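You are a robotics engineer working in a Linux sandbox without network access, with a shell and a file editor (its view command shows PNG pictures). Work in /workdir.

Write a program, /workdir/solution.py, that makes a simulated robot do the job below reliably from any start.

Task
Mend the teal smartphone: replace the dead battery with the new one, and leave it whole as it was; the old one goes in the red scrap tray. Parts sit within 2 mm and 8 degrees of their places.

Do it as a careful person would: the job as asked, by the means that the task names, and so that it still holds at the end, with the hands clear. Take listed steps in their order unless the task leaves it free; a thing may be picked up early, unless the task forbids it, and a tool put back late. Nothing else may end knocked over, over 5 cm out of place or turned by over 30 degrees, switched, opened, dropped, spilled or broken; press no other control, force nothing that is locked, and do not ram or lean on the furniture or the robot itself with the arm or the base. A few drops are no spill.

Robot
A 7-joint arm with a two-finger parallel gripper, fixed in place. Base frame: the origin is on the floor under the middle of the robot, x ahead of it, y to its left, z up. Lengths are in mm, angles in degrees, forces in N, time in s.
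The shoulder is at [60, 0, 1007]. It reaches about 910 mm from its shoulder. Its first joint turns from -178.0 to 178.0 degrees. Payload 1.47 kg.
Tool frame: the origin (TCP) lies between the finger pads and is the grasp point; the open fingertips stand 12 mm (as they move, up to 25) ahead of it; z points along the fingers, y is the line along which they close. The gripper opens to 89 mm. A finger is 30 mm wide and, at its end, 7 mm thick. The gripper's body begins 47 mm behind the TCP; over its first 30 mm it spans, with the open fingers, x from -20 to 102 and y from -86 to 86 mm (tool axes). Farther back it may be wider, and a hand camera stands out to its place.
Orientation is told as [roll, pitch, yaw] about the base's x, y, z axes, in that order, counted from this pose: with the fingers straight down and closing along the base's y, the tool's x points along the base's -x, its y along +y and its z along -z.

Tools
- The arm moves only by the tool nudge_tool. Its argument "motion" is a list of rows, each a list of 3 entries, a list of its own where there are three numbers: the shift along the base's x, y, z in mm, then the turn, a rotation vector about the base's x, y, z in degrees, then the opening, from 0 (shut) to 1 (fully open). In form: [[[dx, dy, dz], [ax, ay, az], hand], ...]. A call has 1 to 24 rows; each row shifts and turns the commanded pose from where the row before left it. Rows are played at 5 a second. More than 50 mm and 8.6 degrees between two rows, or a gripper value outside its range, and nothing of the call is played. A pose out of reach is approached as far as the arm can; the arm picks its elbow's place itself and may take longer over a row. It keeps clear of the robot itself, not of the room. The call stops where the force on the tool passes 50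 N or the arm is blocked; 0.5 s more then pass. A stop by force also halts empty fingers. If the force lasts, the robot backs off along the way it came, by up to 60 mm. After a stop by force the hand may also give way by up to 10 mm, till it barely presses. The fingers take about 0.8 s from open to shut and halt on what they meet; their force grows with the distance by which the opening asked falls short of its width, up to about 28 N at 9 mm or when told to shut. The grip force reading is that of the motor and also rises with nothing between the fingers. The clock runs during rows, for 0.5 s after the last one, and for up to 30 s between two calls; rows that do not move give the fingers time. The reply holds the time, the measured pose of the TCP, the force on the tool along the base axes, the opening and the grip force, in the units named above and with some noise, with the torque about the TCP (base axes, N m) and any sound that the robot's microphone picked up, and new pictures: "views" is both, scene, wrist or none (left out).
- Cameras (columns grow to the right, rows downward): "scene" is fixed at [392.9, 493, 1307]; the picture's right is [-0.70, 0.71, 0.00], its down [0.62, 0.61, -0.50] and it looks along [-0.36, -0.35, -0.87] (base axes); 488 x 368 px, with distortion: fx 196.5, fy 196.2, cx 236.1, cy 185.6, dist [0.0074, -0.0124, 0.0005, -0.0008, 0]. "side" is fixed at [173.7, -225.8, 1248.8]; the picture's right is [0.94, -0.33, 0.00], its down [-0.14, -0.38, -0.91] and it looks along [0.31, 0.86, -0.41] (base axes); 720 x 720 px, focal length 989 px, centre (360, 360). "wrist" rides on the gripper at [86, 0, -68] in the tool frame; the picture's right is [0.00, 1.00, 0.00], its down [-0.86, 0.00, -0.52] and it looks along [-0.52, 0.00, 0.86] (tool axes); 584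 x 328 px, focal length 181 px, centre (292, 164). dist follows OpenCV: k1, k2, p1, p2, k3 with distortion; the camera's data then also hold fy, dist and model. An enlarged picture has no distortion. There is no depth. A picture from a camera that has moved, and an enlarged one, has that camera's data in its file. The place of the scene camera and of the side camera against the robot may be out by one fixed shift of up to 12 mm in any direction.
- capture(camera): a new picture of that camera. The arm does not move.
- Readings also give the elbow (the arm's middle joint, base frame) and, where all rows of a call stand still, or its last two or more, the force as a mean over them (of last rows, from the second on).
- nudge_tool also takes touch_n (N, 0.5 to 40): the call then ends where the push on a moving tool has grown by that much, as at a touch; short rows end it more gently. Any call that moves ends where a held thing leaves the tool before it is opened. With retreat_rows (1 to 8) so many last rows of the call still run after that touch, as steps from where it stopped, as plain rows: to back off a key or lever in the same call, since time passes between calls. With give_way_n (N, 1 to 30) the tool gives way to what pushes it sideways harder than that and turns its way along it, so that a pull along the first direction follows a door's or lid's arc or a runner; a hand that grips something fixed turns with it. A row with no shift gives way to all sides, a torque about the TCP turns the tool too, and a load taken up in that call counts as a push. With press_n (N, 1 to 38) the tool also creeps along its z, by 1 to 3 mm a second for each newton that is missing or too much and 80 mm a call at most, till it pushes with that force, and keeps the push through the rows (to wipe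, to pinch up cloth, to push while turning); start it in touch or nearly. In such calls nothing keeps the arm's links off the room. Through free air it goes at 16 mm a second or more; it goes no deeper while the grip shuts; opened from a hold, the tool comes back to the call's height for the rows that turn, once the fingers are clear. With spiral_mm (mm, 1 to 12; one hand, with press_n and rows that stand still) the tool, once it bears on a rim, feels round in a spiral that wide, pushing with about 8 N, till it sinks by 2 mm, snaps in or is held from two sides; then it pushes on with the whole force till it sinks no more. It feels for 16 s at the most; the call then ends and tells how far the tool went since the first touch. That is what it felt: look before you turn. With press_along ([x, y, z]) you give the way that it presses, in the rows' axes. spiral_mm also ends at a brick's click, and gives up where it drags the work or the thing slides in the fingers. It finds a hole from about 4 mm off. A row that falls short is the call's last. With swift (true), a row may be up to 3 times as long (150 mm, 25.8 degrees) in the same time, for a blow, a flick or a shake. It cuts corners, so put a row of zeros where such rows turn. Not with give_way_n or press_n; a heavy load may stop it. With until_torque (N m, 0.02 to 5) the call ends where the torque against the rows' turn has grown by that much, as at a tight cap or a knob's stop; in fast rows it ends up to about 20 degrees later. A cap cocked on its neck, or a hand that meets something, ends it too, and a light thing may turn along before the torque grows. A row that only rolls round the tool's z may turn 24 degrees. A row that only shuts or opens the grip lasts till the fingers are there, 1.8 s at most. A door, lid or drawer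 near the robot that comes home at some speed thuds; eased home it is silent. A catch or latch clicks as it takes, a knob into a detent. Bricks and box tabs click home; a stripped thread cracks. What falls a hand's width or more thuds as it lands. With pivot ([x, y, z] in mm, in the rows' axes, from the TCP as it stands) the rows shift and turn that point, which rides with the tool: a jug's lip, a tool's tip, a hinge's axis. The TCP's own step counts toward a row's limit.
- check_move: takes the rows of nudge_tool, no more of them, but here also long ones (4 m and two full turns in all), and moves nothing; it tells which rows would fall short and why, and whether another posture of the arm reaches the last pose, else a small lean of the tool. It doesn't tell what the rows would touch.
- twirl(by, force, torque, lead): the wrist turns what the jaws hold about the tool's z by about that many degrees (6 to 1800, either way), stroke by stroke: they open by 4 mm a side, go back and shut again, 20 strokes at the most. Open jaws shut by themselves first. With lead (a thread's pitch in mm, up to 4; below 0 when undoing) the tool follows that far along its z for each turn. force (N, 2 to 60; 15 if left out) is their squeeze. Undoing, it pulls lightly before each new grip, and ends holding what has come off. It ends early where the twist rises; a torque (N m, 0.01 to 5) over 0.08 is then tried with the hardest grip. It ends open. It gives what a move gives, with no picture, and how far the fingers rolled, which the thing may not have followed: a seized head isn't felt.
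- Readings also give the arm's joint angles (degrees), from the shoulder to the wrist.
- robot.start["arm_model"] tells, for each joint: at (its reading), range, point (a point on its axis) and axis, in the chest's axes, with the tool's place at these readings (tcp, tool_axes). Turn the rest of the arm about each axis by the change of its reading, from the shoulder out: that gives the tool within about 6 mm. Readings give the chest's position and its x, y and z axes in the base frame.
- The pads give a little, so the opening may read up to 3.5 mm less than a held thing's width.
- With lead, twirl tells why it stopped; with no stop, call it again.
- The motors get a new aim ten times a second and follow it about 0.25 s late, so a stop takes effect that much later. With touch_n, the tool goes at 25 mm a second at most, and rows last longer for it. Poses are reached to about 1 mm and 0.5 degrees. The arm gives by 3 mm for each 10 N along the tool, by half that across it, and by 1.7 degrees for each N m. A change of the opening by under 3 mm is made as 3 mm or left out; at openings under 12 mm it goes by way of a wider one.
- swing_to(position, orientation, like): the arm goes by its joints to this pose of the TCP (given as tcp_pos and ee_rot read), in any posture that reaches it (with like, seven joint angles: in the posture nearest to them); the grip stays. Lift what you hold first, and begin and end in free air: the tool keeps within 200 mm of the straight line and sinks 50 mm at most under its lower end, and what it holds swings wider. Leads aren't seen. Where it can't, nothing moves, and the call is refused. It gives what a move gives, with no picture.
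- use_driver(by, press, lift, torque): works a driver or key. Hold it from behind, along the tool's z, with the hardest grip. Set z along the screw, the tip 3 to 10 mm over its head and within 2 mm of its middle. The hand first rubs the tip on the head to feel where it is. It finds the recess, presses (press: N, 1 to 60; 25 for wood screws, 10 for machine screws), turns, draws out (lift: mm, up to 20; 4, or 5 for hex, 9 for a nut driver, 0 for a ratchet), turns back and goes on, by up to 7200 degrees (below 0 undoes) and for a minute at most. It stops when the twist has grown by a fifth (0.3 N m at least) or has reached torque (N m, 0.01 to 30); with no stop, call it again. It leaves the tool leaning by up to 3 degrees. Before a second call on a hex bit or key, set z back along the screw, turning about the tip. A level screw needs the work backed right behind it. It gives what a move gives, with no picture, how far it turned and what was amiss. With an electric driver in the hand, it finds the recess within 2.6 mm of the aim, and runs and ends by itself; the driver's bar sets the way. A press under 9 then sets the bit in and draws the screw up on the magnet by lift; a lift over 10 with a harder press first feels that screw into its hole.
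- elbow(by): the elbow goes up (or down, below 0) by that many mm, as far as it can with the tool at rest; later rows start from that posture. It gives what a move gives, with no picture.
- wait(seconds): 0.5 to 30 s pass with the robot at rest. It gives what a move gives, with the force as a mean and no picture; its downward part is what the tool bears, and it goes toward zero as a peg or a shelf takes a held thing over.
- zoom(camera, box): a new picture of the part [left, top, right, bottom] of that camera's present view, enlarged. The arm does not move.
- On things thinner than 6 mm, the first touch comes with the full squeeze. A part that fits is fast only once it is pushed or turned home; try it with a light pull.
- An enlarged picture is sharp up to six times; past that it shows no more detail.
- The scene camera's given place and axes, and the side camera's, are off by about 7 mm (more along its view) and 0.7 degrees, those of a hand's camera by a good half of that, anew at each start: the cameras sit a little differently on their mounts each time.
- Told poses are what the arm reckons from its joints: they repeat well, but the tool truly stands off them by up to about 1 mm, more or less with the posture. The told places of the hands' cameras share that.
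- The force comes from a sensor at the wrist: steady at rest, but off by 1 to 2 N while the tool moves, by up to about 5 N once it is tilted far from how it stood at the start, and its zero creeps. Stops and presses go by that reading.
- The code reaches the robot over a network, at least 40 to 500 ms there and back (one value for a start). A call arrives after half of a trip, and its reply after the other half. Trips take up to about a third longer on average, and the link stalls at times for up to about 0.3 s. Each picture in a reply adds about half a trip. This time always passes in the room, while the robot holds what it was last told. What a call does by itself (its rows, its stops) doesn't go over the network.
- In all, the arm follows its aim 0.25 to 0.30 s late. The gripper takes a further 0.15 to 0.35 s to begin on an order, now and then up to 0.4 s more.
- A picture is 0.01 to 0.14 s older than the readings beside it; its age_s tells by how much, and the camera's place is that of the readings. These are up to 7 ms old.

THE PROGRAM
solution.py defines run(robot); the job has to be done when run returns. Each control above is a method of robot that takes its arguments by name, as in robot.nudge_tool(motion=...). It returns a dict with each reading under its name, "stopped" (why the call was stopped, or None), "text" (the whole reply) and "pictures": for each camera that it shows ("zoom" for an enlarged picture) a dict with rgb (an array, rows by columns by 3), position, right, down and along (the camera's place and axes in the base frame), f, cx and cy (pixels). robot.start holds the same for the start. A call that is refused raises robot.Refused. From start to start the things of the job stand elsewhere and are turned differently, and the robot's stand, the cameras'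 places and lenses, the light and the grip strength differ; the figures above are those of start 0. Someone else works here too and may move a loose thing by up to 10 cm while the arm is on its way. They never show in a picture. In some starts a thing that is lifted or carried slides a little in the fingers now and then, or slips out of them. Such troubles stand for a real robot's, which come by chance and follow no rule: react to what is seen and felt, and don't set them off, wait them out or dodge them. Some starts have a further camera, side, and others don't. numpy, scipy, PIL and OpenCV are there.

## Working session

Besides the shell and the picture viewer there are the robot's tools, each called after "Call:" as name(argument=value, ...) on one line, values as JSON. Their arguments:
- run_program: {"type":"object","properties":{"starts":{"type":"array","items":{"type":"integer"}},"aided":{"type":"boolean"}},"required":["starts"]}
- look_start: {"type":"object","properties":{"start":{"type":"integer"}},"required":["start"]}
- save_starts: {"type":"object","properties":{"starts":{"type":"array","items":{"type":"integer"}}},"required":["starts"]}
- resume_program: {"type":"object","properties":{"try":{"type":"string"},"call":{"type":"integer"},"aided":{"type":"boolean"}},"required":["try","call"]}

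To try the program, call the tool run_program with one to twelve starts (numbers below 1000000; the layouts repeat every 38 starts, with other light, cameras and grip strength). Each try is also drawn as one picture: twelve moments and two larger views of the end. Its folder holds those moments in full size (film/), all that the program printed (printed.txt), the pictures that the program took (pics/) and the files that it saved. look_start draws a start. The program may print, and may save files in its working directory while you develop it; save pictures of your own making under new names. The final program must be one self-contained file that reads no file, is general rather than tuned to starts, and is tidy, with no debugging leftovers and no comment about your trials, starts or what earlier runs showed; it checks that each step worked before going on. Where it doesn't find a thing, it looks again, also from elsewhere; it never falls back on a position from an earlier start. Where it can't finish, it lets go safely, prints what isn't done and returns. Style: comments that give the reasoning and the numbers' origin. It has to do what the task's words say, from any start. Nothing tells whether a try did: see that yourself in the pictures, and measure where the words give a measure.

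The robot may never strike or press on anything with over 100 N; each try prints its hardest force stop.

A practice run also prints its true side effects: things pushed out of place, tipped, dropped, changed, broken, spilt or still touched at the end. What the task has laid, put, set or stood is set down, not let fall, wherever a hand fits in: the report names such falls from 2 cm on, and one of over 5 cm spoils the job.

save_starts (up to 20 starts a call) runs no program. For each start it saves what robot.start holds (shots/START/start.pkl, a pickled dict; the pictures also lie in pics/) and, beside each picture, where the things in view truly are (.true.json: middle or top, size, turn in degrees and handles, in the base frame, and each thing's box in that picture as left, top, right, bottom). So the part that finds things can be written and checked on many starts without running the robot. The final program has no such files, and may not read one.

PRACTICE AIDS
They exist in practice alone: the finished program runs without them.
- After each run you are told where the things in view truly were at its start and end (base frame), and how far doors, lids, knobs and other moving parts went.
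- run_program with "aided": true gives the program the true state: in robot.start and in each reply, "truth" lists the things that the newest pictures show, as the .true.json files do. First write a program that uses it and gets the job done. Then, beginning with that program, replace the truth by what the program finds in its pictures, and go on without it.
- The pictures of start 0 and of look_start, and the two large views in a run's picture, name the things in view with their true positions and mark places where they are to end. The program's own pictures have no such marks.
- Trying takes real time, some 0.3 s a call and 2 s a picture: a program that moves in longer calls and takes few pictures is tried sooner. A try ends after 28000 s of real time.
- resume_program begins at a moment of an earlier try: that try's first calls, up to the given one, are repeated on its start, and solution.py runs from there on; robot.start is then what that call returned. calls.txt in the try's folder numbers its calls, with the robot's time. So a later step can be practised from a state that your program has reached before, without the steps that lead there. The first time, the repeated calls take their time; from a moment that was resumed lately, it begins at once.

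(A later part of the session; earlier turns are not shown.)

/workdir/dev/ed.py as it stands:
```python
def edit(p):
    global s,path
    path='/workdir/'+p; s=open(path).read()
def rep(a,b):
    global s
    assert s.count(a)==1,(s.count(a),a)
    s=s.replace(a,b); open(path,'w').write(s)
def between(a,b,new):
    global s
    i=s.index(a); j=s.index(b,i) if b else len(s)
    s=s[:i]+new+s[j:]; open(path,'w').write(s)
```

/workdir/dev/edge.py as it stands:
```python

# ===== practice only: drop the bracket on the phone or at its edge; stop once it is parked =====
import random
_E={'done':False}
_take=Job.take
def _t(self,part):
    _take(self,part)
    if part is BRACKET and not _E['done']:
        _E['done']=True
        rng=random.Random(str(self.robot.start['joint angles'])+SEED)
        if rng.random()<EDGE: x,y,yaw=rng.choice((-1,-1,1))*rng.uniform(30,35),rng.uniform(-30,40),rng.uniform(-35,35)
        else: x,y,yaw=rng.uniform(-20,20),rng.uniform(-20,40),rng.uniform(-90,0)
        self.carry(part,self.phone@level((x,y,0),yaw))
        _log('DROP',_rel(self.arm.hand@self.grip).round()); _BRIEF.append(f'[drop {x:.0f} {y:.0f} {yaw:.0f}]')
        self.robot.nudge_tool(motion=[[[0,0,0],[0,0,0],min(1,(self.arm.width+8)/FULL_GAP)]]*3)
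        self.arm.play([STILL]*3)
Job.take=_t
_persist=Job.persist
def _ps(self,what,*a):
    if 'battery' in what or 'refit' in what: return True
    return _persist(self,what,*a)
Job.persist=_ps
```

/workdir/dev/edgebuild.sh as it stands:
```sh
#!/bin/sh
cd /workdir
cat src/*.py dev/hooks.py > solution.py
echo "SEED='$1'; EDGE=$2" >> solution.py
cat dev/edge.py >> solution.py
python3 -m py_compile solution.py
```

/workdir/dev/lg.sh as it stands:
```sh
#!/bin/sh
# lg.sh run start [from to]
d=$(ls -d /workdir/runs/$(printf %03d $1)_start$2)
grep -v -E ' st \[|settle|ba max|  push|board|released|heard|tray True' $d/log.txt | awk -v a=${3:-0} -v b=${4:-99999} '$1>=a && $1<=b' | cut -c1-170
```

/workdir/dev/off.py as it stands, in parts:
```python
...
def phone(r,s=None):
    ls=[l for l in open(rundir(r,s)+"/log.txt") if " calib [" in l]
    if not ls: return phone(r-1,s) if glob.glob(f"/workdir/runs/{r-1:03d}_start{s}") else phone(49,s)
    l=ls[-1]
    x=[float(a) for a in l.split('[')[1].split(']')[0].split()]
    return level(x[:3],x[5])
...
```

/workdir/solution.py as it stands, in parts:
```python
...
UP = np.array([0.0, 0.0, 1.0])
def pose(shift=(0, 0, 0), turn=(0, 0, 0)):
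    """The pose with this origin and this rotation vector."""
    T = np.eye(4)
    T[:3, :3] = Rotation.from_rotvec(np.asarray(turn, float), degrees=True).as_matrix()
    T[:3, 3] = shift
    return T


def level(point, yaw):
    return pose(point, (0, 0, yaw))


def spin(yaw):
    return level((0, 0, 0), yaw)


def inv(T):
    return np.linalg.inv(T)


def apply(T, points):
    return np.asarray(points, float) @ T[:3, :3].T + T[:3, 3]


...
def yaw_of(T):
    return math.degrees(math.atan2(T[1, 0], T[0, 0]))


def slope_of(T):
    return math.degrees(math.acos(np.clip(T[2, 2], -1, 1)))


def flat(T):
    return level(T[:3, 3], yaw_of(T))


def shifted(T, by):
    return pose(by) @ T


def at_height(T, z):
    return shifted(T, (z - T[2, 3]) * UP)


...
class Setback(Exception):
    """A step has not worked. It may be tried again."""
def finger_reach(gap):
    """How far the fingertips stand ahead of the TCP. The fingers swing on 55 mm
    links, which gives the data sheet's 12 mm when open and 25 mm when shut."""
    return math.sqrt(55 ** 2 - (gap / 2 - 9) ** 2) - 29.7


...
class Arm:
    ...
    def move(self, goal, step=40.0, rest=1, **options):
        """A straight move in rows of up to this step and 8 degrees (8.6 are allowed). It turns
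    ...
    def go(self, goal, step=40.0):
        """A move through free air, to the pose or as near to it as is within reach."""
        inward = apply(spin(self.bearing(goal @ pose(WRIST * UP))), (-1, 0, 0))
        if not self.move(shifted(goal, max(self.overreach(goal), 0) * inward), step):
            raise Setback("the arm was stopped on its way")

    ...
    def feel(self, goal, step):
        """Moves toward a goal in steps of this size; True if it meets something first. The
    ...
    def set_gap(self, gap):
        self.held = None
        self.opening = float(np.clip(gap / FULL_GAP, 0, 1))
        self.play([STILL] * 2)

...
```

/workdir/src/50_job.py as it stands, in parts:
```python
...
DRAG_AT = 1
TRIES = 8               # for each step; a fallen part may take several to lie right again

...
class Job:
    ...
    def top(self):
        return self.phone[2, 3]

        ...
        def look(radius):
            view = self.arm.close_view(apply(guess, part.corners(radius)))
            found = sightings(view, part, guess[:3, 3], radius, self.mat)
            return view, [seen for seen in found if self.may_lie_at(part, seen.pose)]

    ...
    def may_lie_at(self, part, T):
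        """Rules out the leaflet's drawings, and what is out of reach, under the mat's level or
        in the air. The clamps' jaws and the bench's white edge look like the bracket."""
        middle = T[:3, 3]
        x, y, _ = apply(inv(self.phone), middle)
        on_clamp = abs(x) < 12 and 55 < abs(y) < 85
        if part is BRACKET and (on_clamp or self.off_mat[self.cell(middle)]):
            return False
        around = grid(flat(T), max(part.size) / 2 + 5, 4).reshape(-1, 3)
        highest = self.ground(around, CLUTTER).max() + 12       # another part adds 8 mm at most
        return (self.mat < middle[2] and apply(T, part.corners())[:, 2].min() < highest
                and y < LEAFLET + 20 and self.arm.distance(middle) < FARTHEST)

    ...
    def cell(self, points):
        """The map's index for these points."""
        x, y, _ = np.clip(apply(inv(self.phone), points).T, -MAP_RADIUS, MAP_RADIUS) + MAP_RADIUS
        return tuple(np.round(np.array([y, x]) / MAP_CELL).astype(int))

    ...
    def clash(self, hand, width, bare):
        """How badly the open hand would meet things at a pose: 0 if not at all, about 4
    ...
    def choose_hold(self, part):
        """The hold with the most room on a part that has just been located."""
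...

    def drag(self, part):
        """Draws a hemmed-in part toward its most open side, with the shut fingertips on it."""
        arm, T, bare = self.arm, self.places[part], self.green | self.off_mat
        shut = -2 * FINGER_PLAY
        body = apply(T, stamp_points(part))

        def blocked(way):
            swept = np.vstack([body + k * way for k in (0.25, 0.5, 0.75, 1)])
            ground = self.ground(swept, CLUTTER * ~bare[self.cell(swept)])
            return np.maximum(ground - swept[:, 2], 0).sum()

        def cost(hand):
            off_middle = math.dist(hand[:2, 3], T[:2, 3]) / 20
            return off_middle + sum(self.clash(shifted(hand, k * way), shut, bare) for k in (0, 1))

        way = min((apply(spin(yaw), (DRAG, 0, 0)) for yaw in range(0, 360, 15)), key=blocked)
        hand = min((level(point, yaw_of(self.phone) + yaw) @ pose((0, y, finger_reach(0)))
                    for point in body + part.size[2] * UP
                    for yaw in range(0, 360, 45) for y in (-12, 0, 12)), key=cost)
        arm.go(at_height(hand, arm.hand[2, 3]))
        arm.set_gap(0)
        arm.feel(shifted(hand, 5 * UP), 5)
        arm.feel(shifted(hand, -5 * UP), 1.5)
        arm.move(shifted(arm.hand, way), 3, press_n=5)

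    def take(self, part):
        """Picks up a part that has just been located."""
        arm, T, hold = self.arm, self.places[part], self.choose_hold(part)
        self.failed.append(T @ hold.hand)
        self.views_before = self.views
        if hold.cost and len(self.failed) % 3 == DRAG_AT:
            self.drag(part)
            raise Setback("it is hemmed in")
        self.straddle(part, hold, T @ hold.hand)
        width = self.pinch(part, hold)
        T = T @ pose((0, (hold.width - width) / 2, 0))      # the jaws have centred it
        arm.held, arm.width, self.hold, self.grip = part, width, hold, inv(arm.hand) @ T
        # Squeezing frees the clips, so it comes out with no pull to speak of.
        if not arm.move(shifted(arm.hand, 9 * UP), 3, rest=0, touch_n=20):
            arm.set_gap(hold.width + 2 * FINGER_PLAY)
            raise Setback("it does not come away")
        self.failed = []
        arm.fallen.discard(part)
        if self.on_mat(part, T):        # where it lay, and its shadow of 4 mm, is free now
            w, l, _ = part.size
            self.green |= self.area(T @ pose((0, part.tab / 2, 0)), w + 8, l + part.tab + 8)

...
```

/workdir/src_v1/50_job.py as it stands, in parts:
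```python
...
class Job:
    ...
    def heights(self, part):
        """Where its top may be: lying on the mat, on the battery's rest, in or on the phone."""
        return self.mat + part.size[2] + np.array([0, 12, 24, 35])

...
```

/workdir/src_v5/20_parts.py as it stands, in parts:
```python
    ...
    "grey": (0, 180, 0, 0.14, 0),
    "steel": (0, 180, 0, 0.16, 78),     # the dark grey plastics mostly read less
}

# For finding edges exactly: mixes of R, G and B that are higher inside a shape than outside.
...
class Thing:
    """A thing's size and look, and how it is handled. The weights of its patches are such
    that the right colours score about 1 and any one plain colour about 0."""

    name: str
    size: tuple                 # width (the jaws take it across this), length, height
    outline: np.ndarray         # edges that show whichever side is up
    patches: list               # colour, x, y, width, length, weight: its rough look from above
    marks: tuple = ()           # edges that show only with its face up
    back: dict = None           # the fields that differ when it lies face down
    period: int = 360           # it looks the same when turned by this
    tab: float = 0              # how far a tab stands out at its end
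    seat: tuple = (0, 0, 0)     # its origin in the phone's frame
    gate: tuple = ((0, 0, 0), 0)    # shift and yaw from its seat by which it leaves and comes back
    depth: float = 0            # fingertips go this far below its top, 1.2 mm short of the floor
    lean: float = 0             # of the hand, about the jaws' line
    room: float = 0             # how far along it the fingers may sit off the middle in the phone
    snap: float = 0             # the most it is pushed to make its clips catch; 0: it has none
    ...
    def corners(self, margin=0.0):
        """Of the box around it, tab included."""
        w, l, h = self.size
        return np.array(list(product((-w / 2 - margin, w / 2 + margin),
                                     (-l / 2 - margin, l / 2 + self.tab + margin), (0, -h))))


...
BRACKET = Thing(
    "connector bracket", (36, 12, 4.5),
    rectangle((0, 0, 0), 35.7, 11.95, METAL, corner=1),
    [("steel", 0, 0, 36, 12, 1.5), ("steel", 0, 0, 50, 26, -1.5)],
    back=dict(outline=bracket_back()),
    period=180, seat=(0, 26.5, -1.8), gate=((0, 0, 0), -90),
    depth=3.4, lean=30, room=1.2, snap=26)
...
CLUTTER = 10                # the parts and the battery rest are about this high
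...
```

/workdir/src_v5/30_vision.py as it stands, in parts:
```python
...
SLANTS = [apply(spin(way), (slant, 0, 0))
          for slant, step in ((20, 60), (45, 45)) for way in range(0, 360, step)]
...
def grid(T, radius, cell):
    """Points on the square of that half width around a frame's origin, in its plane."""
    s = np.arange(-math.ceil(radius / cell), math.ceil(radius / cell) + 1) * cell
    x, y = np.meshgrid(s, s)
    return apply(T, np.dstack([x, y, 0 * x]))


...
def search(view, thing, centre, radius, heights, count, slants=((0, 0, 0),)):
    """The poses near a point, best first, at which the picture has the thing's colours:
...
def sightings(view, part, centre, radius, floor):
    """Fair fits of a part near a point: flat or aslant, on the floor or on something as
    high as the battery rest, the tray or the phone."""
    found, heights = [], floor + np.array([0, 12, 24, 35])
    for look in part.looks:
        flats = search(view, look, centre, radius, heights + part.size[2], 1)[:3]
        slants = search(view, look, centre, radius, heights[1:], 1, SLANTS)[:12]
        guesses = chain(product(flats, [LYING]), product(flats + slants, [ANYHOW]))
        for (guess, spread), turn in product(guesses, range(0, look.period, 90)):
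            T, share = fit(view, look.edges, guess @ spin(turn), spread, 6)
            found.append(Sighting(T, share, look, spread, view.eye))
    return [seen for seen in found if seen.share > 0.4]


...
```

```bash
cd /workdir && rm -r src && cp -r src_v5 src && cat > /tmp/e.py <<'EOF'
exec(open('/workdir/dev/ed.py').read())
edit('src/20_parts.py')
rep('''mostly read less
''','''mostly read less
    "warm": (40, 62, 0.16, 1, 55),      # steel that mirrors the red tray, and some of the mat
''')
rep('''    marks: tuple = ()           # edges that show only with its face up
''','''    mirrored: tuple = ()        # further patches for when it lies aslant and mirrors other things
    marks: tuple = ()           # edges that show only with its face up
''')
rep('''("steel", 0, 0, 50, 26, -1.5)],
''','''("steel", 0, 0, 50, 26, -1.5)],
    mirrored=(("warm", 0, 0, 36, 12, 1.5), ("warm", 0, 0, 50, 26, -1.5)),
''')
edit('src/30_vision.py')
rep('''        slants = search(view, look, centre, radius, heights[1:], 1, SLANTS)[:12]
''','''        aslant = replace(look, patches=[*look.patches, *look.mirrored])
        slants = search(view, aslant, centre, radius, heights[1:], 1, SLANTS)[:12]
''')
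edit('src/50_job.py')
between('''        """Rules out the leaflet's drawings, and what is out of reach''','''        around = grid(flat(T)''','''        """Rules out the leaflet's drawings, and what is out of reach, in the air, or sunk into
        the mat or the phone. The clamps' jaws and the bench's white edge look like the bracket."""
        middle = T[:3, 3]
        x, y, z = apply(inv(self.phone), middle)
        on_clamp = abs(x) < 12 and 55 < abs(y) < 85
        if part is BRACKET and (on_clamp or self.off_mat[self.cell(middle)]):
            return False
        # The open phone's deepest well is 8 mm deep, which slants the narrowest part by 40 degrees.
        if abs(x) < 27 and abs(y) < 60 and (z < -10 or slope_of(T) > 40):
            return False
''')
rep('''    def take(self, part):
        """Picks up a part that has just been located."""
        arm, T, hold = self.arm, self.places[part], self.choose_hold(part)
        self.failed.append(T @ hold.hand)
        self.views_before = self.views
''','''    def drag(self, part):
        """Draws a part 20 mm toward its most open side, with the shut fingertips on its top.
        Their pads grip it better than it grips what it lies on."""
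        arm, T, bare = self.arm, self.places[part], self.green | self.off_mat
        spots = np.vstack([apply(T, k * part.corners()[::2]) for k in (0, 0.4, 0.8)])

        def blocked(way):
            swept = np.vstack([spots + k * way for k in (0.5, 1, 1.5)]) - part.size[2] * UP
            ground = self.ground(swept, CLUTTER * ~bare[self.cell(swept)])
            return np.maximum(ground - swept[:, 2], 0).sum()

        def cost(hand):
            """Only the tray and the fixture count: the fingers stay over loose things."""
            clashes = [self.clash(shifted(hand, k * way), 0, bare | True) for k in (0, 1)]
            return sum(clashes) + math.dist(hand[:2, 3], T[:2, 3]) / 20

        way = min((apply(spin(yaw), (20, 0, 0)) for yaw in range(0, 360, 15)), key=blocked)
        tips = product(spots, yaw_of(self.phone) + np.arange(0, 360, 45), (-12, 0, 12))
        hand = min((level(p, yaw) @ pose((0, y, finger_reach(0))) for p, yaw, y in tips), key=cost)
        arm.go(at_height(hand, arm.hand[2, 3]))
        arm.set_gap(0)
        if not arm.feel(shifted(hand, 5 * UP), 5) and arm.feel(shifted(hand, -5 * UP), 1.5):
            arm.move(shifted(arm.hand, way), 3, press_n=4)

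    def take(self, part):
        """Picks up a part that has just been located."""
        arm, T, hold = self.arm, self.places[part], self.choose_hold(part)
        self.failed.append(T @ hold.hand)
        self.views_before = self.views
        if hold.cost and len(self.failed) % 3 == 0:         # instead of every third pick
            self.drag(part)
            raise Setback("it is hemmed in")
''')
EOF
python3 /tmp/e.py && sed -i 's/len(self.failed) % 3 == 0/len(self.failed) % 3 == 1/' src/50_job.py && python3 dev/resumebuild.py 49 99 116 4 1 && sed -i 's/len(self.failed) % 3 == 1/len(self.failed) % 3 == 0/' src/50_job.py && sed -i 's/^TRIES = 8 /TRIES = 4 /' solution.py && python3 -m py_compile solution.py
```

```text
(no output)
```

Call:
resume_program(try="049_start99", call=116, aided=true)

```text
start 99: the program ran to its end; ended at 356 s after 98 calls; force stops 0; side effects: none; picture: runs/051_start99/film.png
truly, at the start (base frame, mm): new battery middle [290.0, 254.0, 754.0], turned 83.0 degrees; smartphone cover middle [353.0, 438.0, 775.0], turned 45.0 degrees; red scrap tray top [233.0, 395.0, 744.0], turned -145.0 degrees; scrap tray middle [233.0, 395.0, 752.0], turned -145.0 degrees; battery rest middle [296.0, 253.0, 746.0], turned 83.0 degrees; smartphone leaflet middle [164.0, 607.0, 873.0], turned 47.0 degrees
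truly, at the end (base frame, mm): new battery middle [290.0, 254.0, 754.0], turned 83.0 degrees; coil plate middle [422.0, 524.0, 743.0], turned 45.0 degrees; connector bracket middle [335.0, 319.0, 742.0], turned -45.0 degrees; smartphone cover middle [501.0, 450.0, 744.0], turned 45.0 degrees; dead battery middle [357.0, 435.0, 773.0], turned 45.0 degrees; red scrap tray top [233.0, 395.0, 744.0], turned -145.0 degrees; battery rest middle [296.0, 253.0, 746.0], turned 83.0 degrees; scrap tray middle [233.0, 395.0, 752.0], turned -145.0 degrees; smartphone leaflet middle [164.0, 607.0, 873.0], turned 47.0 degrees
it is hemmed in cpu 26
```

```bash
cd /workdir && sh dev/lg.sh 51 99 | grep -E 'DROP|DRAG|sight|HOLD|>>|straddle|shut' | cut -c1-150 | head -30
```

```text
   194 #19  sight connector bracket [-38.2  -8.9 -25.5   0.    0.   58.6] q0.81 m0.65  n 207 T[-39, -9, -29] y-121 t0
   207 #24  HOLD connector bracket turn 270 [21. 15.] cost 4.8 slope 15
   221 #29  DRAG from [-49.8 -18.9  -2.6  -0.3  -0.1   0. ] to [-67.1 -29.   -2.6] F [-0.4  0.   1. ]
   223 #30  DRAG end [-67.6 -30.  -11.1  -0.4  -0.2   0. ] F [-0.5  0.   0.5] True
   223 #30  >> Setback (take out the connector bracket): it is hemmed in
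   274 #55  sight connector bracket [-51.   -9.2 -25.5 -37.4 -49.   65.2] q0.77 m0.58  n 231 T[-48, -9, -28] y-101 t61
   283 #59  HOLD connector bracket turn 0 [12.  0.] cost 4.5 slope 58
   301 #69  straddle [ 0.34 -2.2  -0.95 -0.13  0.03 -0.11] F [ 0.  -0.1  0. ]
   303 #70    shut 37 37.1 [-0.37 -0.21 -0.06]
   304 #71    shut 0 36.0 [-0.43 -0.22 -0.16]
   344 #92  sight connector bracket [-97.3 -71.9 -33.5  -0.   -0.   89.6] q1.00 m0.75  n 212 T[-98, -72, -37] y-90 t0
   353 #95  >> Done: take out the connector bracket
   356 #96  >> Done: stand clear
```

```bash
cd /workdir && sed -i 's/rng.uniform(30,35),rng.uniform(-30,40),rng.uniform(-35,35)/rng.uniform(26,40),rng.uniform(-30,40),rng.choice((-90,-90,-90,rng.uniform(-90,30)))/' dev/edge.py && sh dev/edgebuild.sh r52 0.85 && sed -i 's/^TRIES = 8 /TRIES = 6 /' solution.py
```

```text
(no output)
```

Call:
run_program(starts=[1,3,4,6,7,8,9,10,12,13,23,25], aided=true)

```text
start 1: the program ran to its end; ended at 244 s after 168 calls; force stops 0; side effects: none; picture: runs/052_start1/film.png
truly, at the start (base frame, mm): new battery middle [348.0, 428.0, 754.0], turned 60.0 degrees; smartphone cover middle [353.0, 580.0, 775.0], turned 45.0 degrees; red scrap tray top [228.0, 550.0, 744.0], turned -42.0 degrees; door lever middle [-271.0, 538.0, 1021.0], turned to -0.0 degrees (shut 0.0, open 40.0); scrap tray middle [228.0, 550.0, 752.0], turned -42.0 degrees
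truly, at the end (base frame, mm): new battery middle [348.0, 428.0, 754.0], turned 60.0 degrees; coil plate middle [486.0, 532.0, 743.0], turned 60.0 degrees; connector bracket middle [405.0, 671.0, 742.0], turned 30.0 degrees; smartphone cover middle [276.0, 363.0, 744.0], turned 45.0 degrees; dead battery middle [357.0, 576.0, 773.0], turned 45.0 degrees; red scrap tray top [228.0, 550.0, 744.0], turned -42.0 degrees; smartphone leaflet middle [228.0, 833.0, 873.0], turned 49.0 degrees; scrap tray middle [228.0, 550.0, 752.0], turned -42.0 degrees; polishing cloth middle [582.0, 831.0, 758.0], its own corners [[637.0, 819.0, 741.0], [625.0, 898.0, 751.0], [454.0, 826.0, 741.0], [596.0, 770.0, 741.0]], 24% lying open; battery rest middle [354.0, 425.0, 746.0], turned 60.0 degrees
truly, parts that move: door lever turns from 0 (shut) to 40 (open) degrees: -0 at the start, -0 to -0 on the way, -0 at the end
it slipped out of the fingers cpu 24

start 3: the program ran to its end; ended at 248 s after 173 calls; force stops 0; side effects: none; picture: runs/052_start3/film.png
truly, at the start (base frame, mm): new battery middle [334.0, 414.0, 754.0], turned 34.0 degrees; smartphone cover middle [424.0, 580.0, 775.0], turned 45.0 degrees; red scrap tray top [272.0, 513.0, 744.0], turned 45.0 degrees; battery rest middle [337.0, 408.0, 746.0], turned 34.0 degrees
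truly, at the end (base frame, mm): new battery middle [334.0, 414.0, 754.0], turned 34.0 degrees; coil plate middle [526.0, 478.0, 743.0], turned 45.0 degrees; connector bracket middle [398.0, 355.0, 742.0], turned 30.0 degrees; smartphone cover middle [430.0, 439.0, 744.0], turned 45.0 degrees; dead battery middle [428.0, 576.0, 773.0], turned 45.0 degrees; red scrap tray top [272.0, 513.0, 744.0], turned 45.0 degrees; battery rest middle [337.0, 408.0, 746.0], turned 34.0 degrees; scrap tray middle [272.0, 513.0, 752.0], turned 45.0 degrees
[drop -36 17 -90] cpu 25

start 4: the program ran to its end; ended at 273 s after 178 calls; force stops 0; side effects: none; picture: runs/052_start4/film.png
truly, at the start (base frame, mm): new battery middle [370.0, 330.0, 754.0], turned 76.0 degrees; smartphone cover middle [424.0, 509.0, 775.0], turned 45.0 degrees; red scrap tray top [272.0, 442.0, 744.0], turned 45.0 degrees; scrap tray middle [272.0, 442.0, 752.0], turned 45.0 degrees; smartphone leaflet middle [239.0, 681.0, 873.0], turned 40.0 degrees; battery rest middle [376.0, 328.0, 746.0], turned 76.0 degrees; door lever middle [-200.0, 467.0, 1021.0], turned to -0.0 degrees (shut 0.0, open 40.0)
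truly, at the end (base frame, mm): 
truly, parts that move: door lever turns from 0 (shut) to 40 (open) degrees: -0 at the start, -0 to -0 on the way, -0 at the end
[drop -33 -8 -90] cpu 27

start 6: the program ran to its end; ended at 1895 s after 803 calls; force stops 0; side effects: none; picture: runs/052_start6/film.png
truly, at the start (base frame, mm): new battery middle [277.0, 387.0, 754.0], turned 62.0 degrees; smartphone cover middle [283.0, 580.0, 775.0], turned 45.0 degrees; red scrap tray top [131.0, 513.0, 744.0], turned 45.0 degrees; scrap tray middle [131.0, 513.0, 752.0], turned 45.0 degrees; door lever middle [-342.0, 538.0, 1021.0], turned to -0.0 degrees (shut 0.0, open 40.0); smartphone leaflet middle [81.0, 741.0, 873.0], turned 44.0 degrees; battery rest middle [283.0, 384.0, 746.0], turned 62.0 degrees
truly, at the end (base frame, mm): new battery middle [277.0, 387.0, 754.0], turned 62.0 degrees; coil plate middle [237.0, 479.0, 743.0], turned 45.0 degrees; connector bracket middle [331.0, 612.0, 746.0], turned -50.0 degrees; smartphone cover middle [427.0, 594.0, 744.0], turned 45.0 degrees; dead battery middle [286.0, 576.0, 773.0], turned 45.0 degrees; red scrap tray top [144.0, 501.0, 744.0], turned 46.0 degrees; scrap tray middle [144.0, 501.0, 752.0], turned 46.0 degrees; smartphone leaflet middle [81.0, 741.0, 873.0], turned 44.0 degrees; battery rest middle [283.0, 384.0, 746.0], turned 62.0 degrees; door lever middle [-342.0, 538.0, 1021.0], turned to -0.0 degrees (shut 0.0, open 40.0)
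truly, parts that move: door lever turns from 0 (shut) to 40 (open) degrees: -0 at the start, -0 to -0 on the way, -0 at the end
[drop 32 -25 -78] | the fingers do not get down beside it | it is not to be seen | the fingers do not close on it | it is hemmed in | the fingers do not close on it | Not done: take out the connector bracket; put the dead battery in the scrap tray; fit the new battery; refit the connector bracket; refit the coil plate; refit the cover; see that the dead battery is still in the tray cpu 583

start 7: the program ran to its end; ended at 266 s after 146 calls; force stops 0; side effects: none; picture: runs/052_start7/film.png
truly, at the start (base frame, mm): new battery middle [382.0, 293.0, 754.0], turned 46.0 degrees; smartphone cover middle [460.0, 474.0, 775.0], turned 45.0 degrees; red scrap tray top [308.0, 407.0, 744.0], turned 45.0 degrees; battery rest middle [387.0, 289.0, 746.0], turned 46.0 degrees; scrap tray middle [308.0, 407.0, 752.0], turned 45.0 degrees
truly, at the end (base frame, mm): new battery middle [382.0, 293.0, 754.0], turned 46.0 degrees; coil plate middle [595.0, 424.0, 743.0], turned 45.0 degrees; connector bracket middle [411.0, 425.0, 742.0], turned -40.0 degrees; smartphone cover middle [477.0, 338.0, 744.0], turned 45.0 degrees; dead battery middle [463.0, 470.0, 773.0], turned 45.0 degrees; red scrap tray top [308.0, 407.0, 744.0], turned 45.0 degrees; scrap tray middle [308.0, 407.0, 752.0], turned 45.0 degrees; battery rest middle [387.0, 289.0, 746.0], turned 46.0 degrees; smartphone leaflet middle [242.0, 629.0, 873.0], turned 49.0 degrees; polishing cloth middle [688.0, 725.0, 758.0], its own corners [[743.0, 713.0, 741.0], [731.0, 792.0, 751.0], [561.0, 720.0, 741.0], [702.0, 664.0, 741.0]], 24% lying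 open
[drop -29 -1 -90] cpu 19

start 8: the program ran to its end; ended at 251 s after 159 calls; force stops 0; side effects: none; picture: runs/052_start8/film.png
truly, at the start (base frame, mm): new battery middle [233.0, 279.0, 754.0], turned 26.0 degrees; smartphone cover middle [318.0, 474.0, 775.0], turned 45.0 degrees; red scrap tray top [166.0, 407.0, 744.0], turned 45.0 degrees; battery rest middle [236.0, 274.0, 746.0], turned 26.0 degrees; scrap tray middle [166.0, 407.0, 752.0], turned 45.0 degrees
truly, at the end (base frame, mm): new battery middle [233.0, 279.0, 754.0], turned 26.0 degrees; coil plate middle [380.0, 565.0, 743.0], turned 45.0 degrees; connector bracket middle [292.0, 401.0, 742.0], turned -16.0 degrees; smartphone cover middle [457.0, 489.0, 744.0], turned 45.0 degrees; dead battery middle [322.0, 470.0, 773.0], turned 45.0 degrees; red scrap tray top [166.0, 407.0, 744.0], turned 45.0 degrees; scrap tray middle [166.0, 407.0, 752.0], turned 45.0 degrees; battery rest middle [236.0, 274.0, 746.0], turned 26.0 degrees; smartphone leaflet middle [160.0, 653.0, 873.0], turned 44.0 degrees; polishing cloth middle [546.0, 725.0, 758.0], its own corners [[602.0, 713.0, 741.0], [589.0, 792.0, 751.0], [419.0, 720.0, 741.0], [561.0, 664.0, 741.0]], 24% lying open
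[drop -38 -28 -90] cpu 23

start 9: the program ran to its end; ended at 274 s after 181 calls; force stops 0; side effects: none; picture: runs/052_start9/film.png
truly, at the start (base frame, mm): new battery middle [288.0, 306.0, 754.0], turned 47.0 degrees; smartphone cover middle [353.0, 509.0, 775.0], turned 45.0 degrees; red scrap tray top [201.0, 442.0, 744.0], turned 45.0 degrees; scrap tray middle [201.0, 442.0, 752.0], turned 45.0 degrees; smartphone leaflet middle [177.0, 683.0, 873.0], turned 46.0 degrees; battery rest middle [293.0, 301.0, 746.0], turned 47.0 degrees
truly, at the end (base frame, mm): new battery middle [288.0, 306.0, 754.0], turned 47.0 degrees; coil plate middle [415.0, 601.0, 743.0], turned 45.0 degrees; connector bracket middle [317.0, 410.0, 742.0], turned -45.0 degrees; smartphone cover middle [492.0, 524.0, 744.0], turned 45.0 degrees; dead battery middle [357.0, 505.0, 773.0], turned 45.0 degrees; red scrap tray top [201.0, 442.0, 744.0], turned 45.0 degrees; battery rest middle [293.0, 301.0, 746.0], turned 47.0 degrees; scrap tray middle [201.0, 442.0, 752.0], turned 45.0 degrees; smartphone leaflet middle [177.0, 683.0, 873.0], turned 46.0 degrees
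[drop 39 -4 -90] cpu 25

start 10: the program ran to its end; ended at 181 s after 130 calls; force stops 0; side effects: none; picture: runs/052_start10/film.png
truly, at the start (base frame, mm): new battery middle [349.0, 447.0, 754.0], turned 34.0 degrees; smartphone cover middle [389.0, 615.0, 775.0], turned 45.0 degrees; red scrap tray top [261.0, 566.0, 744.0], turned -150.0 degrees; battery rest middle [353.0, 441.0, 746.0], turned 34.0 degrees; scrap tray middle [261.0, 566.0, 752.0], turned -150.0 degrees; smartphone leaflet middle [170.0, 776.0, 873.0], turned 45.0 degrees
truly, at the end (base frame, mm): new battery middle [349.0, 447.0, 754.0], turned 34.0 degrees; coil plate middle [255.0, 449.0, 743.0], turned 45.0 degrees; connector bracket middle [421.0, 685.0, 742.0], turned -52.0 degrees; smartphone cover middle [471.0, 494.0, 744.0], turned -45.0 degrees; dead battery middle [393.0, 611.0, 773.0], turned 45.0 degrees; red scrap tray top [261.0, 566.0, 744.0], turned -150.0 degrees; scrap tray middle [261.0, 566.0, 752.0], turned -150.0 degrees; smartphone leaflet middle [170.0, 776.0, 873.0], turned 45.0 degrees; battery rest middle [353.0, 441.0, 746.0], turned 34.0 degrees; polishing cloth middle [617.0, 866.0, 758.0], its own corners [[673.0, 854.0, 741.0], [660.0, 933.0, 751.0], [490.0, 861.0, 741.0], [632.0, 805.0, 741.0]], 24% lying open
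[drop 31 31 -79] cpu 19

start 12: the program ran to its end; ended at 570 s after 351 calls; force stops 0; side effects: none; picture: runs/052_start12/film.png
truly, at the start (base frame, mm): new battery middle [392.0, 358.0, 754.0], turned 23.0 degrees; smartphone cover middle [424.0, 509.0, 775.0], turned 45.0 degrees; red scrap tray top [272.0, 442.0, 744.0], turned 45.0 degrees; battery rest middle [394.0, 352.0, 746.0], turned 23.0 degrees; scrap tray middle [272.0, 442.0, 752.0], turned 45.0 degrees
truly, at the end (base frame, mm): new battery middle [392.0, 358.0, 754.0], turned 22.0 degrees; coil plate middle [302.0, 326.0, 743.0], turned 45.0 degrees; connector bracket middle [372.0, 253.0, 742.0], turned -1.0 degrees; smartphone cover middle [579.0, 473.0, 744.0], turned -45.0 degrees; dead battery middle [428.0, 505.0, 773.0], turned 45.0 degrees; red scrap tray top [272.0, 442.0, 744.0], turned 45.0 degrees; battery rest middle [394.0, 352.0, 746.0], turned 23.0 degrees; scrap tray middle [272.0, 442.0, 752.0], turned 45.0 degrees
[drop 7 -3 -47] | it does not lie flat on the mat | it slipped out of the fingers | it does not lie flat on the mat | the fingers do not close on it | Not done: take out the connector bracket; put the dead battery in the scrap tray; fit the new battery; refit the connector bracket; refit the coil plate; refit the cover; see that the dead battery is still in the tray cpu 77

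start 13: the program ran to its end; ended at 1989 s after 754 calls; force stops 0; side effects: none; picture: runs/052_start13/film.png
truly, at the start (base frame, mm): new battery middle [319.0, 409.0, 754.0], turned 18.0 degrees; smartphone cover middle [353.0, 580.0, 775.0], turned 45.0 degrees; red scrap tray top [229.0, 506.0, 744.0], turned 122.0 degrees; scrap tray middle [229.0, 506.0, 752.0], turned 122.0 degrees; battery rest middle [321.0, 402.0, 746.0], turned 18.0 degrees; door lever middle [-271.0, 538.0, 1021.0], turned to -0.0 degrees (shut 0.0, open 40.0)
truly, at the end (base frame, mm): new battery middle [320.0, 409.0, 754.0], turned 18.0 degrees; coil plate middle [401.0, 454.0, 743.0], turned 45.0 degrees; smartphone cover middle [492.0, 538.0, 744.0], turned -30.0 degrees; dead battery middle [357.0, 576.0, 773.0], turned 45.0 degrees; red scrap tray top [232.0, 489.0, 744.0], turned 116.0 degrees; scrap tray middle [232.0, 489.0, 752.0], turned 116.0 degrees; smartphone leaflet middle [157.0, 757.0, 873.0], turned 46.0 degrees; battery rest middle [322.0, 403.0, 746.0], turned 18.0 degrees; door lever middle [-271.0, 538.0, 1021.0], turned to -0.0 degrees (shut 0.0, open 40.0)
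truly, parts that move: door lever turns from 0 (shut) to 40 (open) degrees: -0 at the start, -0 to -0 on the way, -0 at the end
[drop -29 27 -74] | it is not to be seen | the fingers do not close on it | something is in the fingers' way | it is hemmed in | it is not to be seen | Not done: take out the connector bracket; put the dead battery in the scrap tray; fit the new battery; refit the connector bracket; refit the coil plate; refit the cover; see that the dead battery is still in the tray cpu 573

start 23: the program ran to its end; ended at 522 s after 308 calls; force stops 0; side effects: none; picture: runs/052_start23/film.png
truly, at the start (base frame, mm): new battery middle [290.0, 254.0, 754.0], turned 83.0 degrees; smartphone cover middle [353.0, 438.0, 775.0], turned 45.0 degrees; red scrap tray top [233.0, 395.0, 744.0], turned -145.0 degrees; smartphone leaflet middle [164.0, 607.0, 873.0], turned 47.0 degrees; scrap tray middle [233.0, 395.0, 752.0], turned -145.0 degrees; battery rest middle [296.0, 253.0, 746.0], turned 83.0 degrees; door lever middle [-271.0, 396.0, 1021.0], turned to -0.0 degrees (shut 0.0, open 40.0)
truly, at the end (base frame, mm): new battery middle [290.0, 254.0, 754.0], turned 83.0 degrees; coil plate middle [418.0, 528.0, 743.0], turned 45.0 degrees; connector bracket middle [329.0, 377.0, 742.0], turned -54.0 degrees; smartphone cover middle [499.0, 453.0, 744.0], turned 45.0 degrees; dead battery middle [357.0, 435.0, 773.0], turned 45.0 degrees; red scrap tray top [233.0, 394.0, 744.0], turned -145.0 degrees; scrap tray middle [233.0, 394.0, 752.0], turned -145.0 degrees; battery rest middle [296.0, 253.0, 746.0], turned 83.0 degrees; smartphone leaflet middle [164.0, 607.0, 873.0], turned 47.0 degrees; polishing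 cloth middle [582.0, 689.0, 758.0], its own corners [[637.0, 677.0, 741.0], [625.0, 756.0, 751.0], [454.0, 685.0, 741.0], [596.0, 628.0, 741.0]], 24% lying open
truly, parts that move: door lever turns from 0 (shut) to 40 (open) degrees: -0 at the start, -0 to -0 on the way, -0 at the end
[drop -38 -22 -90] | the fingers do not get down beside it | it is hemmed in | the fingers do not close on it | something is in the fingers' way | Not done: take out the connector bracket; put the dead battery in the scrap tray; fit the new battery; refit the connector bracket; refit the coil plate; refit the cover; see that the dead battery is still in the tray cpu 41

start 25: the program ran to its end; ended at 930 s after 439 calls; force stops 0; side effects: none; picture: runs/052_start25/film.png
truly, at the start (base frame, mm): new battery middle [239.0, 408.0, 754.0], turned 31.0 degrees; smartphone cover middle [318.0, 615.0, 775.0], turned 45.0 degrees; red scrap tray top [196.0, 574.0, 744.0], turned -33.0 degrees; battery rest middle [242.0, 402.0, 746.0], turned 31.0 degrees; scrap tray middle [196.0, 574.0, 752.0], turned -33.0 degrees
truly, at the end (base frame, mm): new battery middle [239.0, 408.0, 754.0], turned 31.0 degrees; coil plate middle [457.0, 567.0, 743.0], turned 45.0 degrees; connector bracket middle [278.0, 604.0, 750.0], turned -53.0 degrees; smartphone cover middle [327.0, 477.0, 744.0], turned 45.0 degrees; dead battery middle [322.0, 611.0, 773.0], turned 45.0 degrees; red scrap tray top [189.0, 577.0, 744.0], turned -29.0 degrees; scrap tray middle [189.0, 577.0, 752.0], turned -29.0 degrees; battery rest middle [242.0, 402.0, 746.0], turned 31.0 degrees; smartphone leaflet middle [180.0, 847.0, 873.0], turned 50.0 degrees; polishing cloth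 middle [546.0, 866.0, 758.0], its own corners [[602.0, 854.0, 741.0], [589.0, 933.0, 751.0], [419.0, 861.0, 741.0], [561.0, 805.0, 741.0]], 24% lying open
truly, parts that move: door lever turns from 0 (shut) to 40 (open) degrees: -0 at the start, -0 to -0 on the way, -0 at the end
[drop -33 18 -90] | the fingers do not get down beside it | something is in the fingers' way | it is hemmed in | the fingers do not close on it | something is in the fingers' way | Not done: take out the connector bracket; put the dead battery in the scrap tray; fit the new battery; refit the connector bracket; refit the coil plate; refit the cover; see that the dead battery is still in the tray cpu 194
```

```bash
cd /workdir && for s in 12 23 25; do echo == $s; sh dev/lg.sh 52 $s 130 | grep -E 'DROP|DRAG|sight|HOLD|>>|straddle|shut 0' | awk '{$2="";print}' | sed 's/connector bracket//; s/(take out the )//' | cut -c1-130 | uniq | head -40; done
```

```text
== 12
135  shut 0 35.9 [0.3 0.22 0.26]
139  DROP [ 6. -3. 10. 0. 0. -47.]
144  >> Setback : it slipped out of the fingers
169  sight  [ 7.1 -2.7 3.4 0. 0. -46.4] q0.78 m0.64 n 181 T[5, -2, -1] y-47 t0
182  HOLD  turn 0 [0. 0.] cost 4.0 slope 0
198  straddle [-1.09 0.09 -2.95 0.01 0.09 -0.01] F [-0.2 -0.1 -0.2]
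201  shut 0 35.9 [-0.17 0.07 0.02]
227  sight  [ -48. -123.5 -31.7 -0. -0. -30.1] q1.00 m0.75 n 211 T[-50, -123, -37] y-30 t0
239  >> Setback : it does not lie flat on the mat
260  sight  [ -48.1 -123.5 -32. 0. 0. -30.3] q1.00 m0.75 n 209 T[-50, -123, -37] y-30 t0
273  HOLD  turn 0 [0. 0.] cost 4.0 slope 0
292  straddle [-0.14 -0.43 -3.52 0.08 0.09 -0.02] F [-0.1 0.4 0. ]
295  shut 0 35.9 [ 0.09 0.29 -0.05]
301  >> Setback : it slipped out of the fingers
332  sight  [-104. -128.8 -29.9 1.2 7.7 -34.9] q0.75 m0.57 n 278 T[-105, -129, -34] y-35 t9
344  HOLD  turn 90 [-15. -15.] cost 4.5 slope 8
361  straddle [-0.34 0.61 -2.8 0.1 -0.02 0.08] F [-0.3 0.4 0.1]
364  shut 0 12.0 [-0.14 0.4 0.13]
394  sight  [ -52. -128.7 -31.8 0. 0. -45.7] q1.00 m0.75 n 212 T[-53, -128, -37] y-46 t0
408  >> Setback : it does not lie flat on the mat
428  sight  [ -51.9 -128.7 -31.7 0. -0. -45.8] q1.00 m0.75 n 211 T[-53, -128, -37] y-46 t0
442  HOLD  turn 90 [0. 0.] cost 4.0 slope 0
463  straddle [-1.03 0.2 -3.03 -0.2 0.43 -0.28] F [0. 0.3 0.3]
466  shut 0 12.0 [-0.05 0.6 0.37]
497  sight  [-216.1 -144.5 -31.1 0. 0. -45.3] q1.00 m0.75 n 206 T[-217, -144, -37] y-45 t0
512  >> Setback : it does not lie flat on the mat
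533  sight  [-216.2 -144.4 -30.7 0. -0. -45.3] q1.00 m0.75 n 207 T[-217, -144, -37] y-45 t0
548  HOLD  turn 90 [0. 0.] cost 4.0 slope 0
564  straddle [ 0.08 0.27 -2.67 0.01 0.02 0.08] F [-0.2 0.4 0.3]
567  shut 0 0.0 [0. 0.45 0.57]
568  >> Setback : the fingers do not close on it
568  >> Not done: take out the ; put the dead battery in the scrap tray; fit the new battery; refit the connector bracket; refit t
570  >> Done: stand clear
== 23
131  >> Done: take out the coil plate
163  shut 0 36.0 [-0.73 -0.74 0.1 ]
169  DROP [-38. -23. 10. 0. -0. -90.]
175  >> Setback : it slipped out of the fingers
223  sight  [-38.9 -22.5 -25.1 -2.7 -3.2 89.7] q1.00 m0.70 n 209 T[-39, -23, -29] y-90 t0
233  HOLD  turn 0 [ -3. -30.] cost 4.8 slope 26
254  >> Setback : the fingers do not get down beside it
298  sight  [-39.1 -23.1 -25.3 -0. -0. 89.9] q1.00 m0.75 n 215 T[-39, -23, -29] y-90 t0
307  HOLD  turn 0 [-16. 60.] cost 5.2 slope 60
334  >> Setback : the fingers do not get down beside it
367  sight  [-39. -22.5 -26.7 -0. -0. 90. ] q0.97 m0.74 n 210 T[-39, -23, -29] y-90 t0
378  HOLD  turn 0 [-10. -15.] cost 4.5 slope 15
389  DRAG from [-48.4 -29.3 -1.9 0.1 0.1 -89.9] to [-67.7 -34.5 -1.9] F [-0.5 0. 0.3]
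392  DRAG end [-68.4 -35.5 -4.4 0.1 0.1 -89.9] F [-0.4 -0.1 0.1] True
392  >> Setback : it is hemmed in
438  sight  [-60.2 -26.3 -33.9 -0. -0. 81. ] q0.96 m0.95 DOWN n 214 T[-60, -26, -37] y-99 t180
448  HOLD  turn 90 [-28. 60.] cost -4.0 slope 60
477  straddle [ 0.52 6.03 3.44 -0.1 0.04 -0.1 ] F [-0.4 -0.5 0.5]
480  shut 0 0.0 [-0.36 -0.21 0.23]
482  >> Setback : the fingers do not close on it
503  HOLD  turn 270 [14. 30.] cost 5.0 slope 30
520  >> Setback : something is in the fingers' way
520  >> Not done: take out the ; put the dead battery in the scrap tray; fit the new battery; refit the connector bracket; refit t
522  >> Done: stand clear
== 25
135  >> Done: take out the coil plate
154  shut 0 36.0 [-0.31 -0.44 0.26]
160  DROP [-33. 18. 10. -0. 0. -90.]
166  >> Setback : it slipped out of the fingers
218  sight  [-36.8 20.1 -26.4 -4.5 3.8 82.2] q0.78 m0.73 DOWN n 360 T[-37, 20, -30] y-98 t180
238  HOLD  turn 0 [-18. 60.] cost 5.5 slope 61
257  >> Setback : the fingers do not get down beside it
309  sight  [-37.4 19.9 -26.5 -3.6 1.9 81.9] q0.79 m0.74 DOWN n 360 T[-37, 20, -30] y-98 t180
327  HOLD  turn 0 [-10. -15.] cost 4.5 slope 14
342  >> Setback : something is in the fingers' way
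387  sight  none at [-38. 20. -27.] n 216 T[-37, 20, -30] y-98 t180
416  sight  none at [ -80. -170. -19.] n 144 T[-37, 20, -30] y-98 t180
439  sight  none at [ 18. 62. -35.] n 144 T[-37, 20, -30] y-98 t180
469  sight  [-208.8 -115.5 -34.2 -17.9 -31.3 -10.5] q0.54 m0.46 DOWN n 264 T[-37, 20, -30] y-98 t180
487  sight  none at [ 240. -140. -34.] n 144 T[-37, 20, -30] y-98 t180
517  sight  [-259.3 91.2 -7.8 -17.8 12.4 97.5] q0.30 m0.35 n 145 T[-37, 20, -30] y-98 t180
540  sight  none at [242. -99. -34.] n 144 T[-37, 20, -30] y-98 t180
561  sight  none at [ 33. 68. -34.] n 144 T[-37, 20, -30] y-98 t180
587  sight  none at [-249. 2. -18.] n 144 T[-37, 20, -30] y-98 t180
612  sight  none at [-249. -13. -18.] n 144 T[-37, 20, -30] y-98 t180
637  sight  none at [-254. 130. -18.] n 144 T[-37, 20, -30] y-98 t180
659  sight  none at [-254. -101. -18.] n 144 T[-37, 20, -30] y-98 t180
681  HOLD  turn 270 [-28. 60.] cost -4.0 slope 30
696  >> Setback : it is hemmed in
728  sight  [-208.9 -116. -31.7 -15.6 -34. -9.8] q0.54 m0.49 DOWN n 198 T[-37, 20, -30] y-98 t180
750  sight  none at [ 12. -70. -18.] n 144 T[-37, 20, -30] y-98 t180
776  sight  [-36.7 20.6 -26. -0. 0. 82.5] q0.72 m0.69 DOWN n 196 T[-37, 20, -30] y-98 t180
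789  HOLD  turn 0 [-10. -15.] cost 4.5 slope 15
809  straddle [ 0.21 -2.9 7.53 -0.41 -0.62 -0.17] F [-0.1 0.6 0.2]
812  shut 0 0.0 [0.71 0.27 4.89]
814  >> Setback : the fingers do not close on it
858  sight  none at [-37. 20. -26.] n 216 T[-37, 20, -30] y-98 t180
896  sight  [-36.8 20.2 -26.7 -5.4 1.6 82.1] q0.83 m0.78 DOWN n 289 T[-37, 20, -30] y-98 t180
912  HOLD  turn 0 [-11. 45.] cost 5.2 slope 48
928  >> Setback : something is in the fingers' way
928  >> Not done: take out the ; put the dead battery in the scrap tray; fit the new battery; refit the connector bracket; refit t
930  >> Done: stand clear
```

```bash
cd /workdir && for s in 6 13; do echo == $s; sh dev/lg.sh 52 $s 130 | grep -E 'DROP|DRAG|sight|HOLD|>>|straddle|shut 0' | grep -v 'none at' | awk '{$2="";print}' | sed 's/connector bracket//; s/(take out the )//' | cut -c1-130 | uniq | grep -v -E ' q0\.[0-4]' | head -30; done
```

```text
== 6
136  shut 0 36.0 [-0.1 0.36 0.18]
142  DROP [ 31. -25. 10. -0. -0. -78.]
147  >> Setback : it slipped out of the fingers
182  sight  [ -1.1 -22.4 -4.7 -5. -23.7 1.6] q0.50 m0.42 n 243 T[57, -13, -34] y-95 t90
213  sight  [ -0.4 -22.7 -7. -11.1 -28.5 1.1] q0.52 m0.43 n 235 T[57, -13, -34] y-95 t90
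243  sight  [ -1.5 -22.8 -7.1 -5.6 -20.2 1.9] q0.62 m0.48 n 239 T[57, -13, -34] y-95 t90
305  sight  [-115.9 4.7 -21.4 70.1 4.8 -4.5] q0.54 m0.44 n 106 T[57, -13, -34] y-95 t90
456  sight  [-193. 5. -18.3 68.2 0.2 -0.3] q0.70 m0.53 n 228 T[57, -13, -34] y-95 t90
464  HOLD  turn 180 [-18. 60.] cost 5.5 slope 8
482  >> Setback : the fingers do not get down beside it
522  sight  [-190.9 6.2 -12.2 71.6 -4.4 4.6] q0.50 m0.45 n 196 T[57, -13, -34] y-95 t90
741  >> Setback : it is not to be seen
798  sight  [-164.7 7.4 -3.5 80.4 0.2 -0. ] q0.64 m0.52 n 199 T[57, -13, -34] y-95 t90
956  sight  [ 3.4 48.8 1.9 -0. 0. 0.4] q0.61 m0.55 n 155 T[57, -13, -34] y-95 t90
1087  sight  [-213.9 61.3 -10.6 44.3 59.7 68.6] q0.64 m0.49 n 235 T[57, -13, -34] y-95 t90
1130  sight  [-205.9 110.8 -24.6 63.1 -49.4 69.2] q0.50 m0.43 n 179 T[57, -13, -34] y-95 t90
1139  HOLD  turn 180 [-18. 60.] cost 5.5 slope 16
1160  straddle [ 0.04 0.16 -0.21 -0.1 -0.12 0.15] F [-0.7 0.2 0. ]
1163  shut 0 0.0 [-0.48 0.26 -0.1 ]
1164  >> Setback : the fingers do not close on it
1197  sight  [-211.7 95.4 -24.3 72.1 33.3 98.7] q0.63 m0.51 n 166 T[57, -13, -34] y-95 t90
1410  sight  [-213.7 74.9 -15.9 -67.8 -63.5 73.3] q0.62 m0.51 n 224 T[57, -13, -34] y-95 t90
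1436  sight  [-214.1 92.3 -11.2 63.9 64. 71.5] q0.53 m0.46 n 179 T[57, -13, -34] y-95 t90
1463  HOLD  turn 0 [ 11. -45.] cost 5.2 slope 35
1480  >> Setback : it is hemmed in
1506  sight  [-212.9 90.9 -27.7 -92.3 -44.5 97.9] q0.53 m0.46 n 112 T[57, -13, -34] y-95 t90
1862  sight  [-213.1 93.9 -15.5 67.3 60.8 75.9] q0.66 m0.53 n 224 T[57, -13, -34] y-95 t90
1871  HOLD  turn 0 [ 11. -45.] cost 5.2 slope 38
1888  straddle [ 0.52 2.26 2.38 0.15 -0.14 -0.08] F [ 0.2 1.1 -0.6]
1892  shut 0 3.6 [-0.21 0.83 0.35]
== 13
135  >> Done: take out the coil plate
157  shut 0 36.0 [-0.19 -0.32 -0.39]
163  DROP [-29. 28. 10. 0. -0. -73.]
169  >> Setback : it slipped out of the fingers
579  >> Setback : it is not to be seen
657  sight  [-79. 60.3 -15.8 50.2 55.1 56.6] q0.73 m0.55 n 164 T[-65, 16, -33] y-120 t90
666  HOLD  turn 0 [-18. 60.] cost 5.5 slope 17
684  straddle [ 0.55 0.31 -2. -0.2 -0.29 -0.06] F [-0.4 -0.8 0. ]
687  shut 0 0.0 [-0.61 -0.02 1.05]
689  >> Setback : the fingers do not close on it
734  sight  [-100.1 0.4 -19. 72. 29. 75.4] q0.63 m0.51 n 160 T[-65, 16, -33] y-120 t90
770  sight  [-155.7 -119.3 -35.6 4.3 38.2 -29.8] q0.65 m0.50 n 309 T[-65, 16, -33] y-120 t90
807  sight  [-150.7 -121.7 -35.9 0. -0. -27.3] q0.52 m0.48 n 317 T[-65, 16, -33] y-120 t90
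1169  HOLD  turn 90 [ 21. -45.] cost 5.2 slope 10
1185  >> Setback : something is in the fingers' way
1210  sight  [-158.7 -116.7 -34. -2.5 -19.6 -25.8] q0.56 m0.47 n 206 T[-65, 16, -33] y-120 t90
1589  HOLD  turn 90 [-28. 60.] cost 5.5 slope 41
1599  >> Setback : it is hemmed in
1983  >> Setback : it is not to be seen
1983  >> Not done: take out the ; put the dead battery in the scrap tray; fit the new battery; refit the connector bracket; refit 
1989  >> Done: stand clear
```

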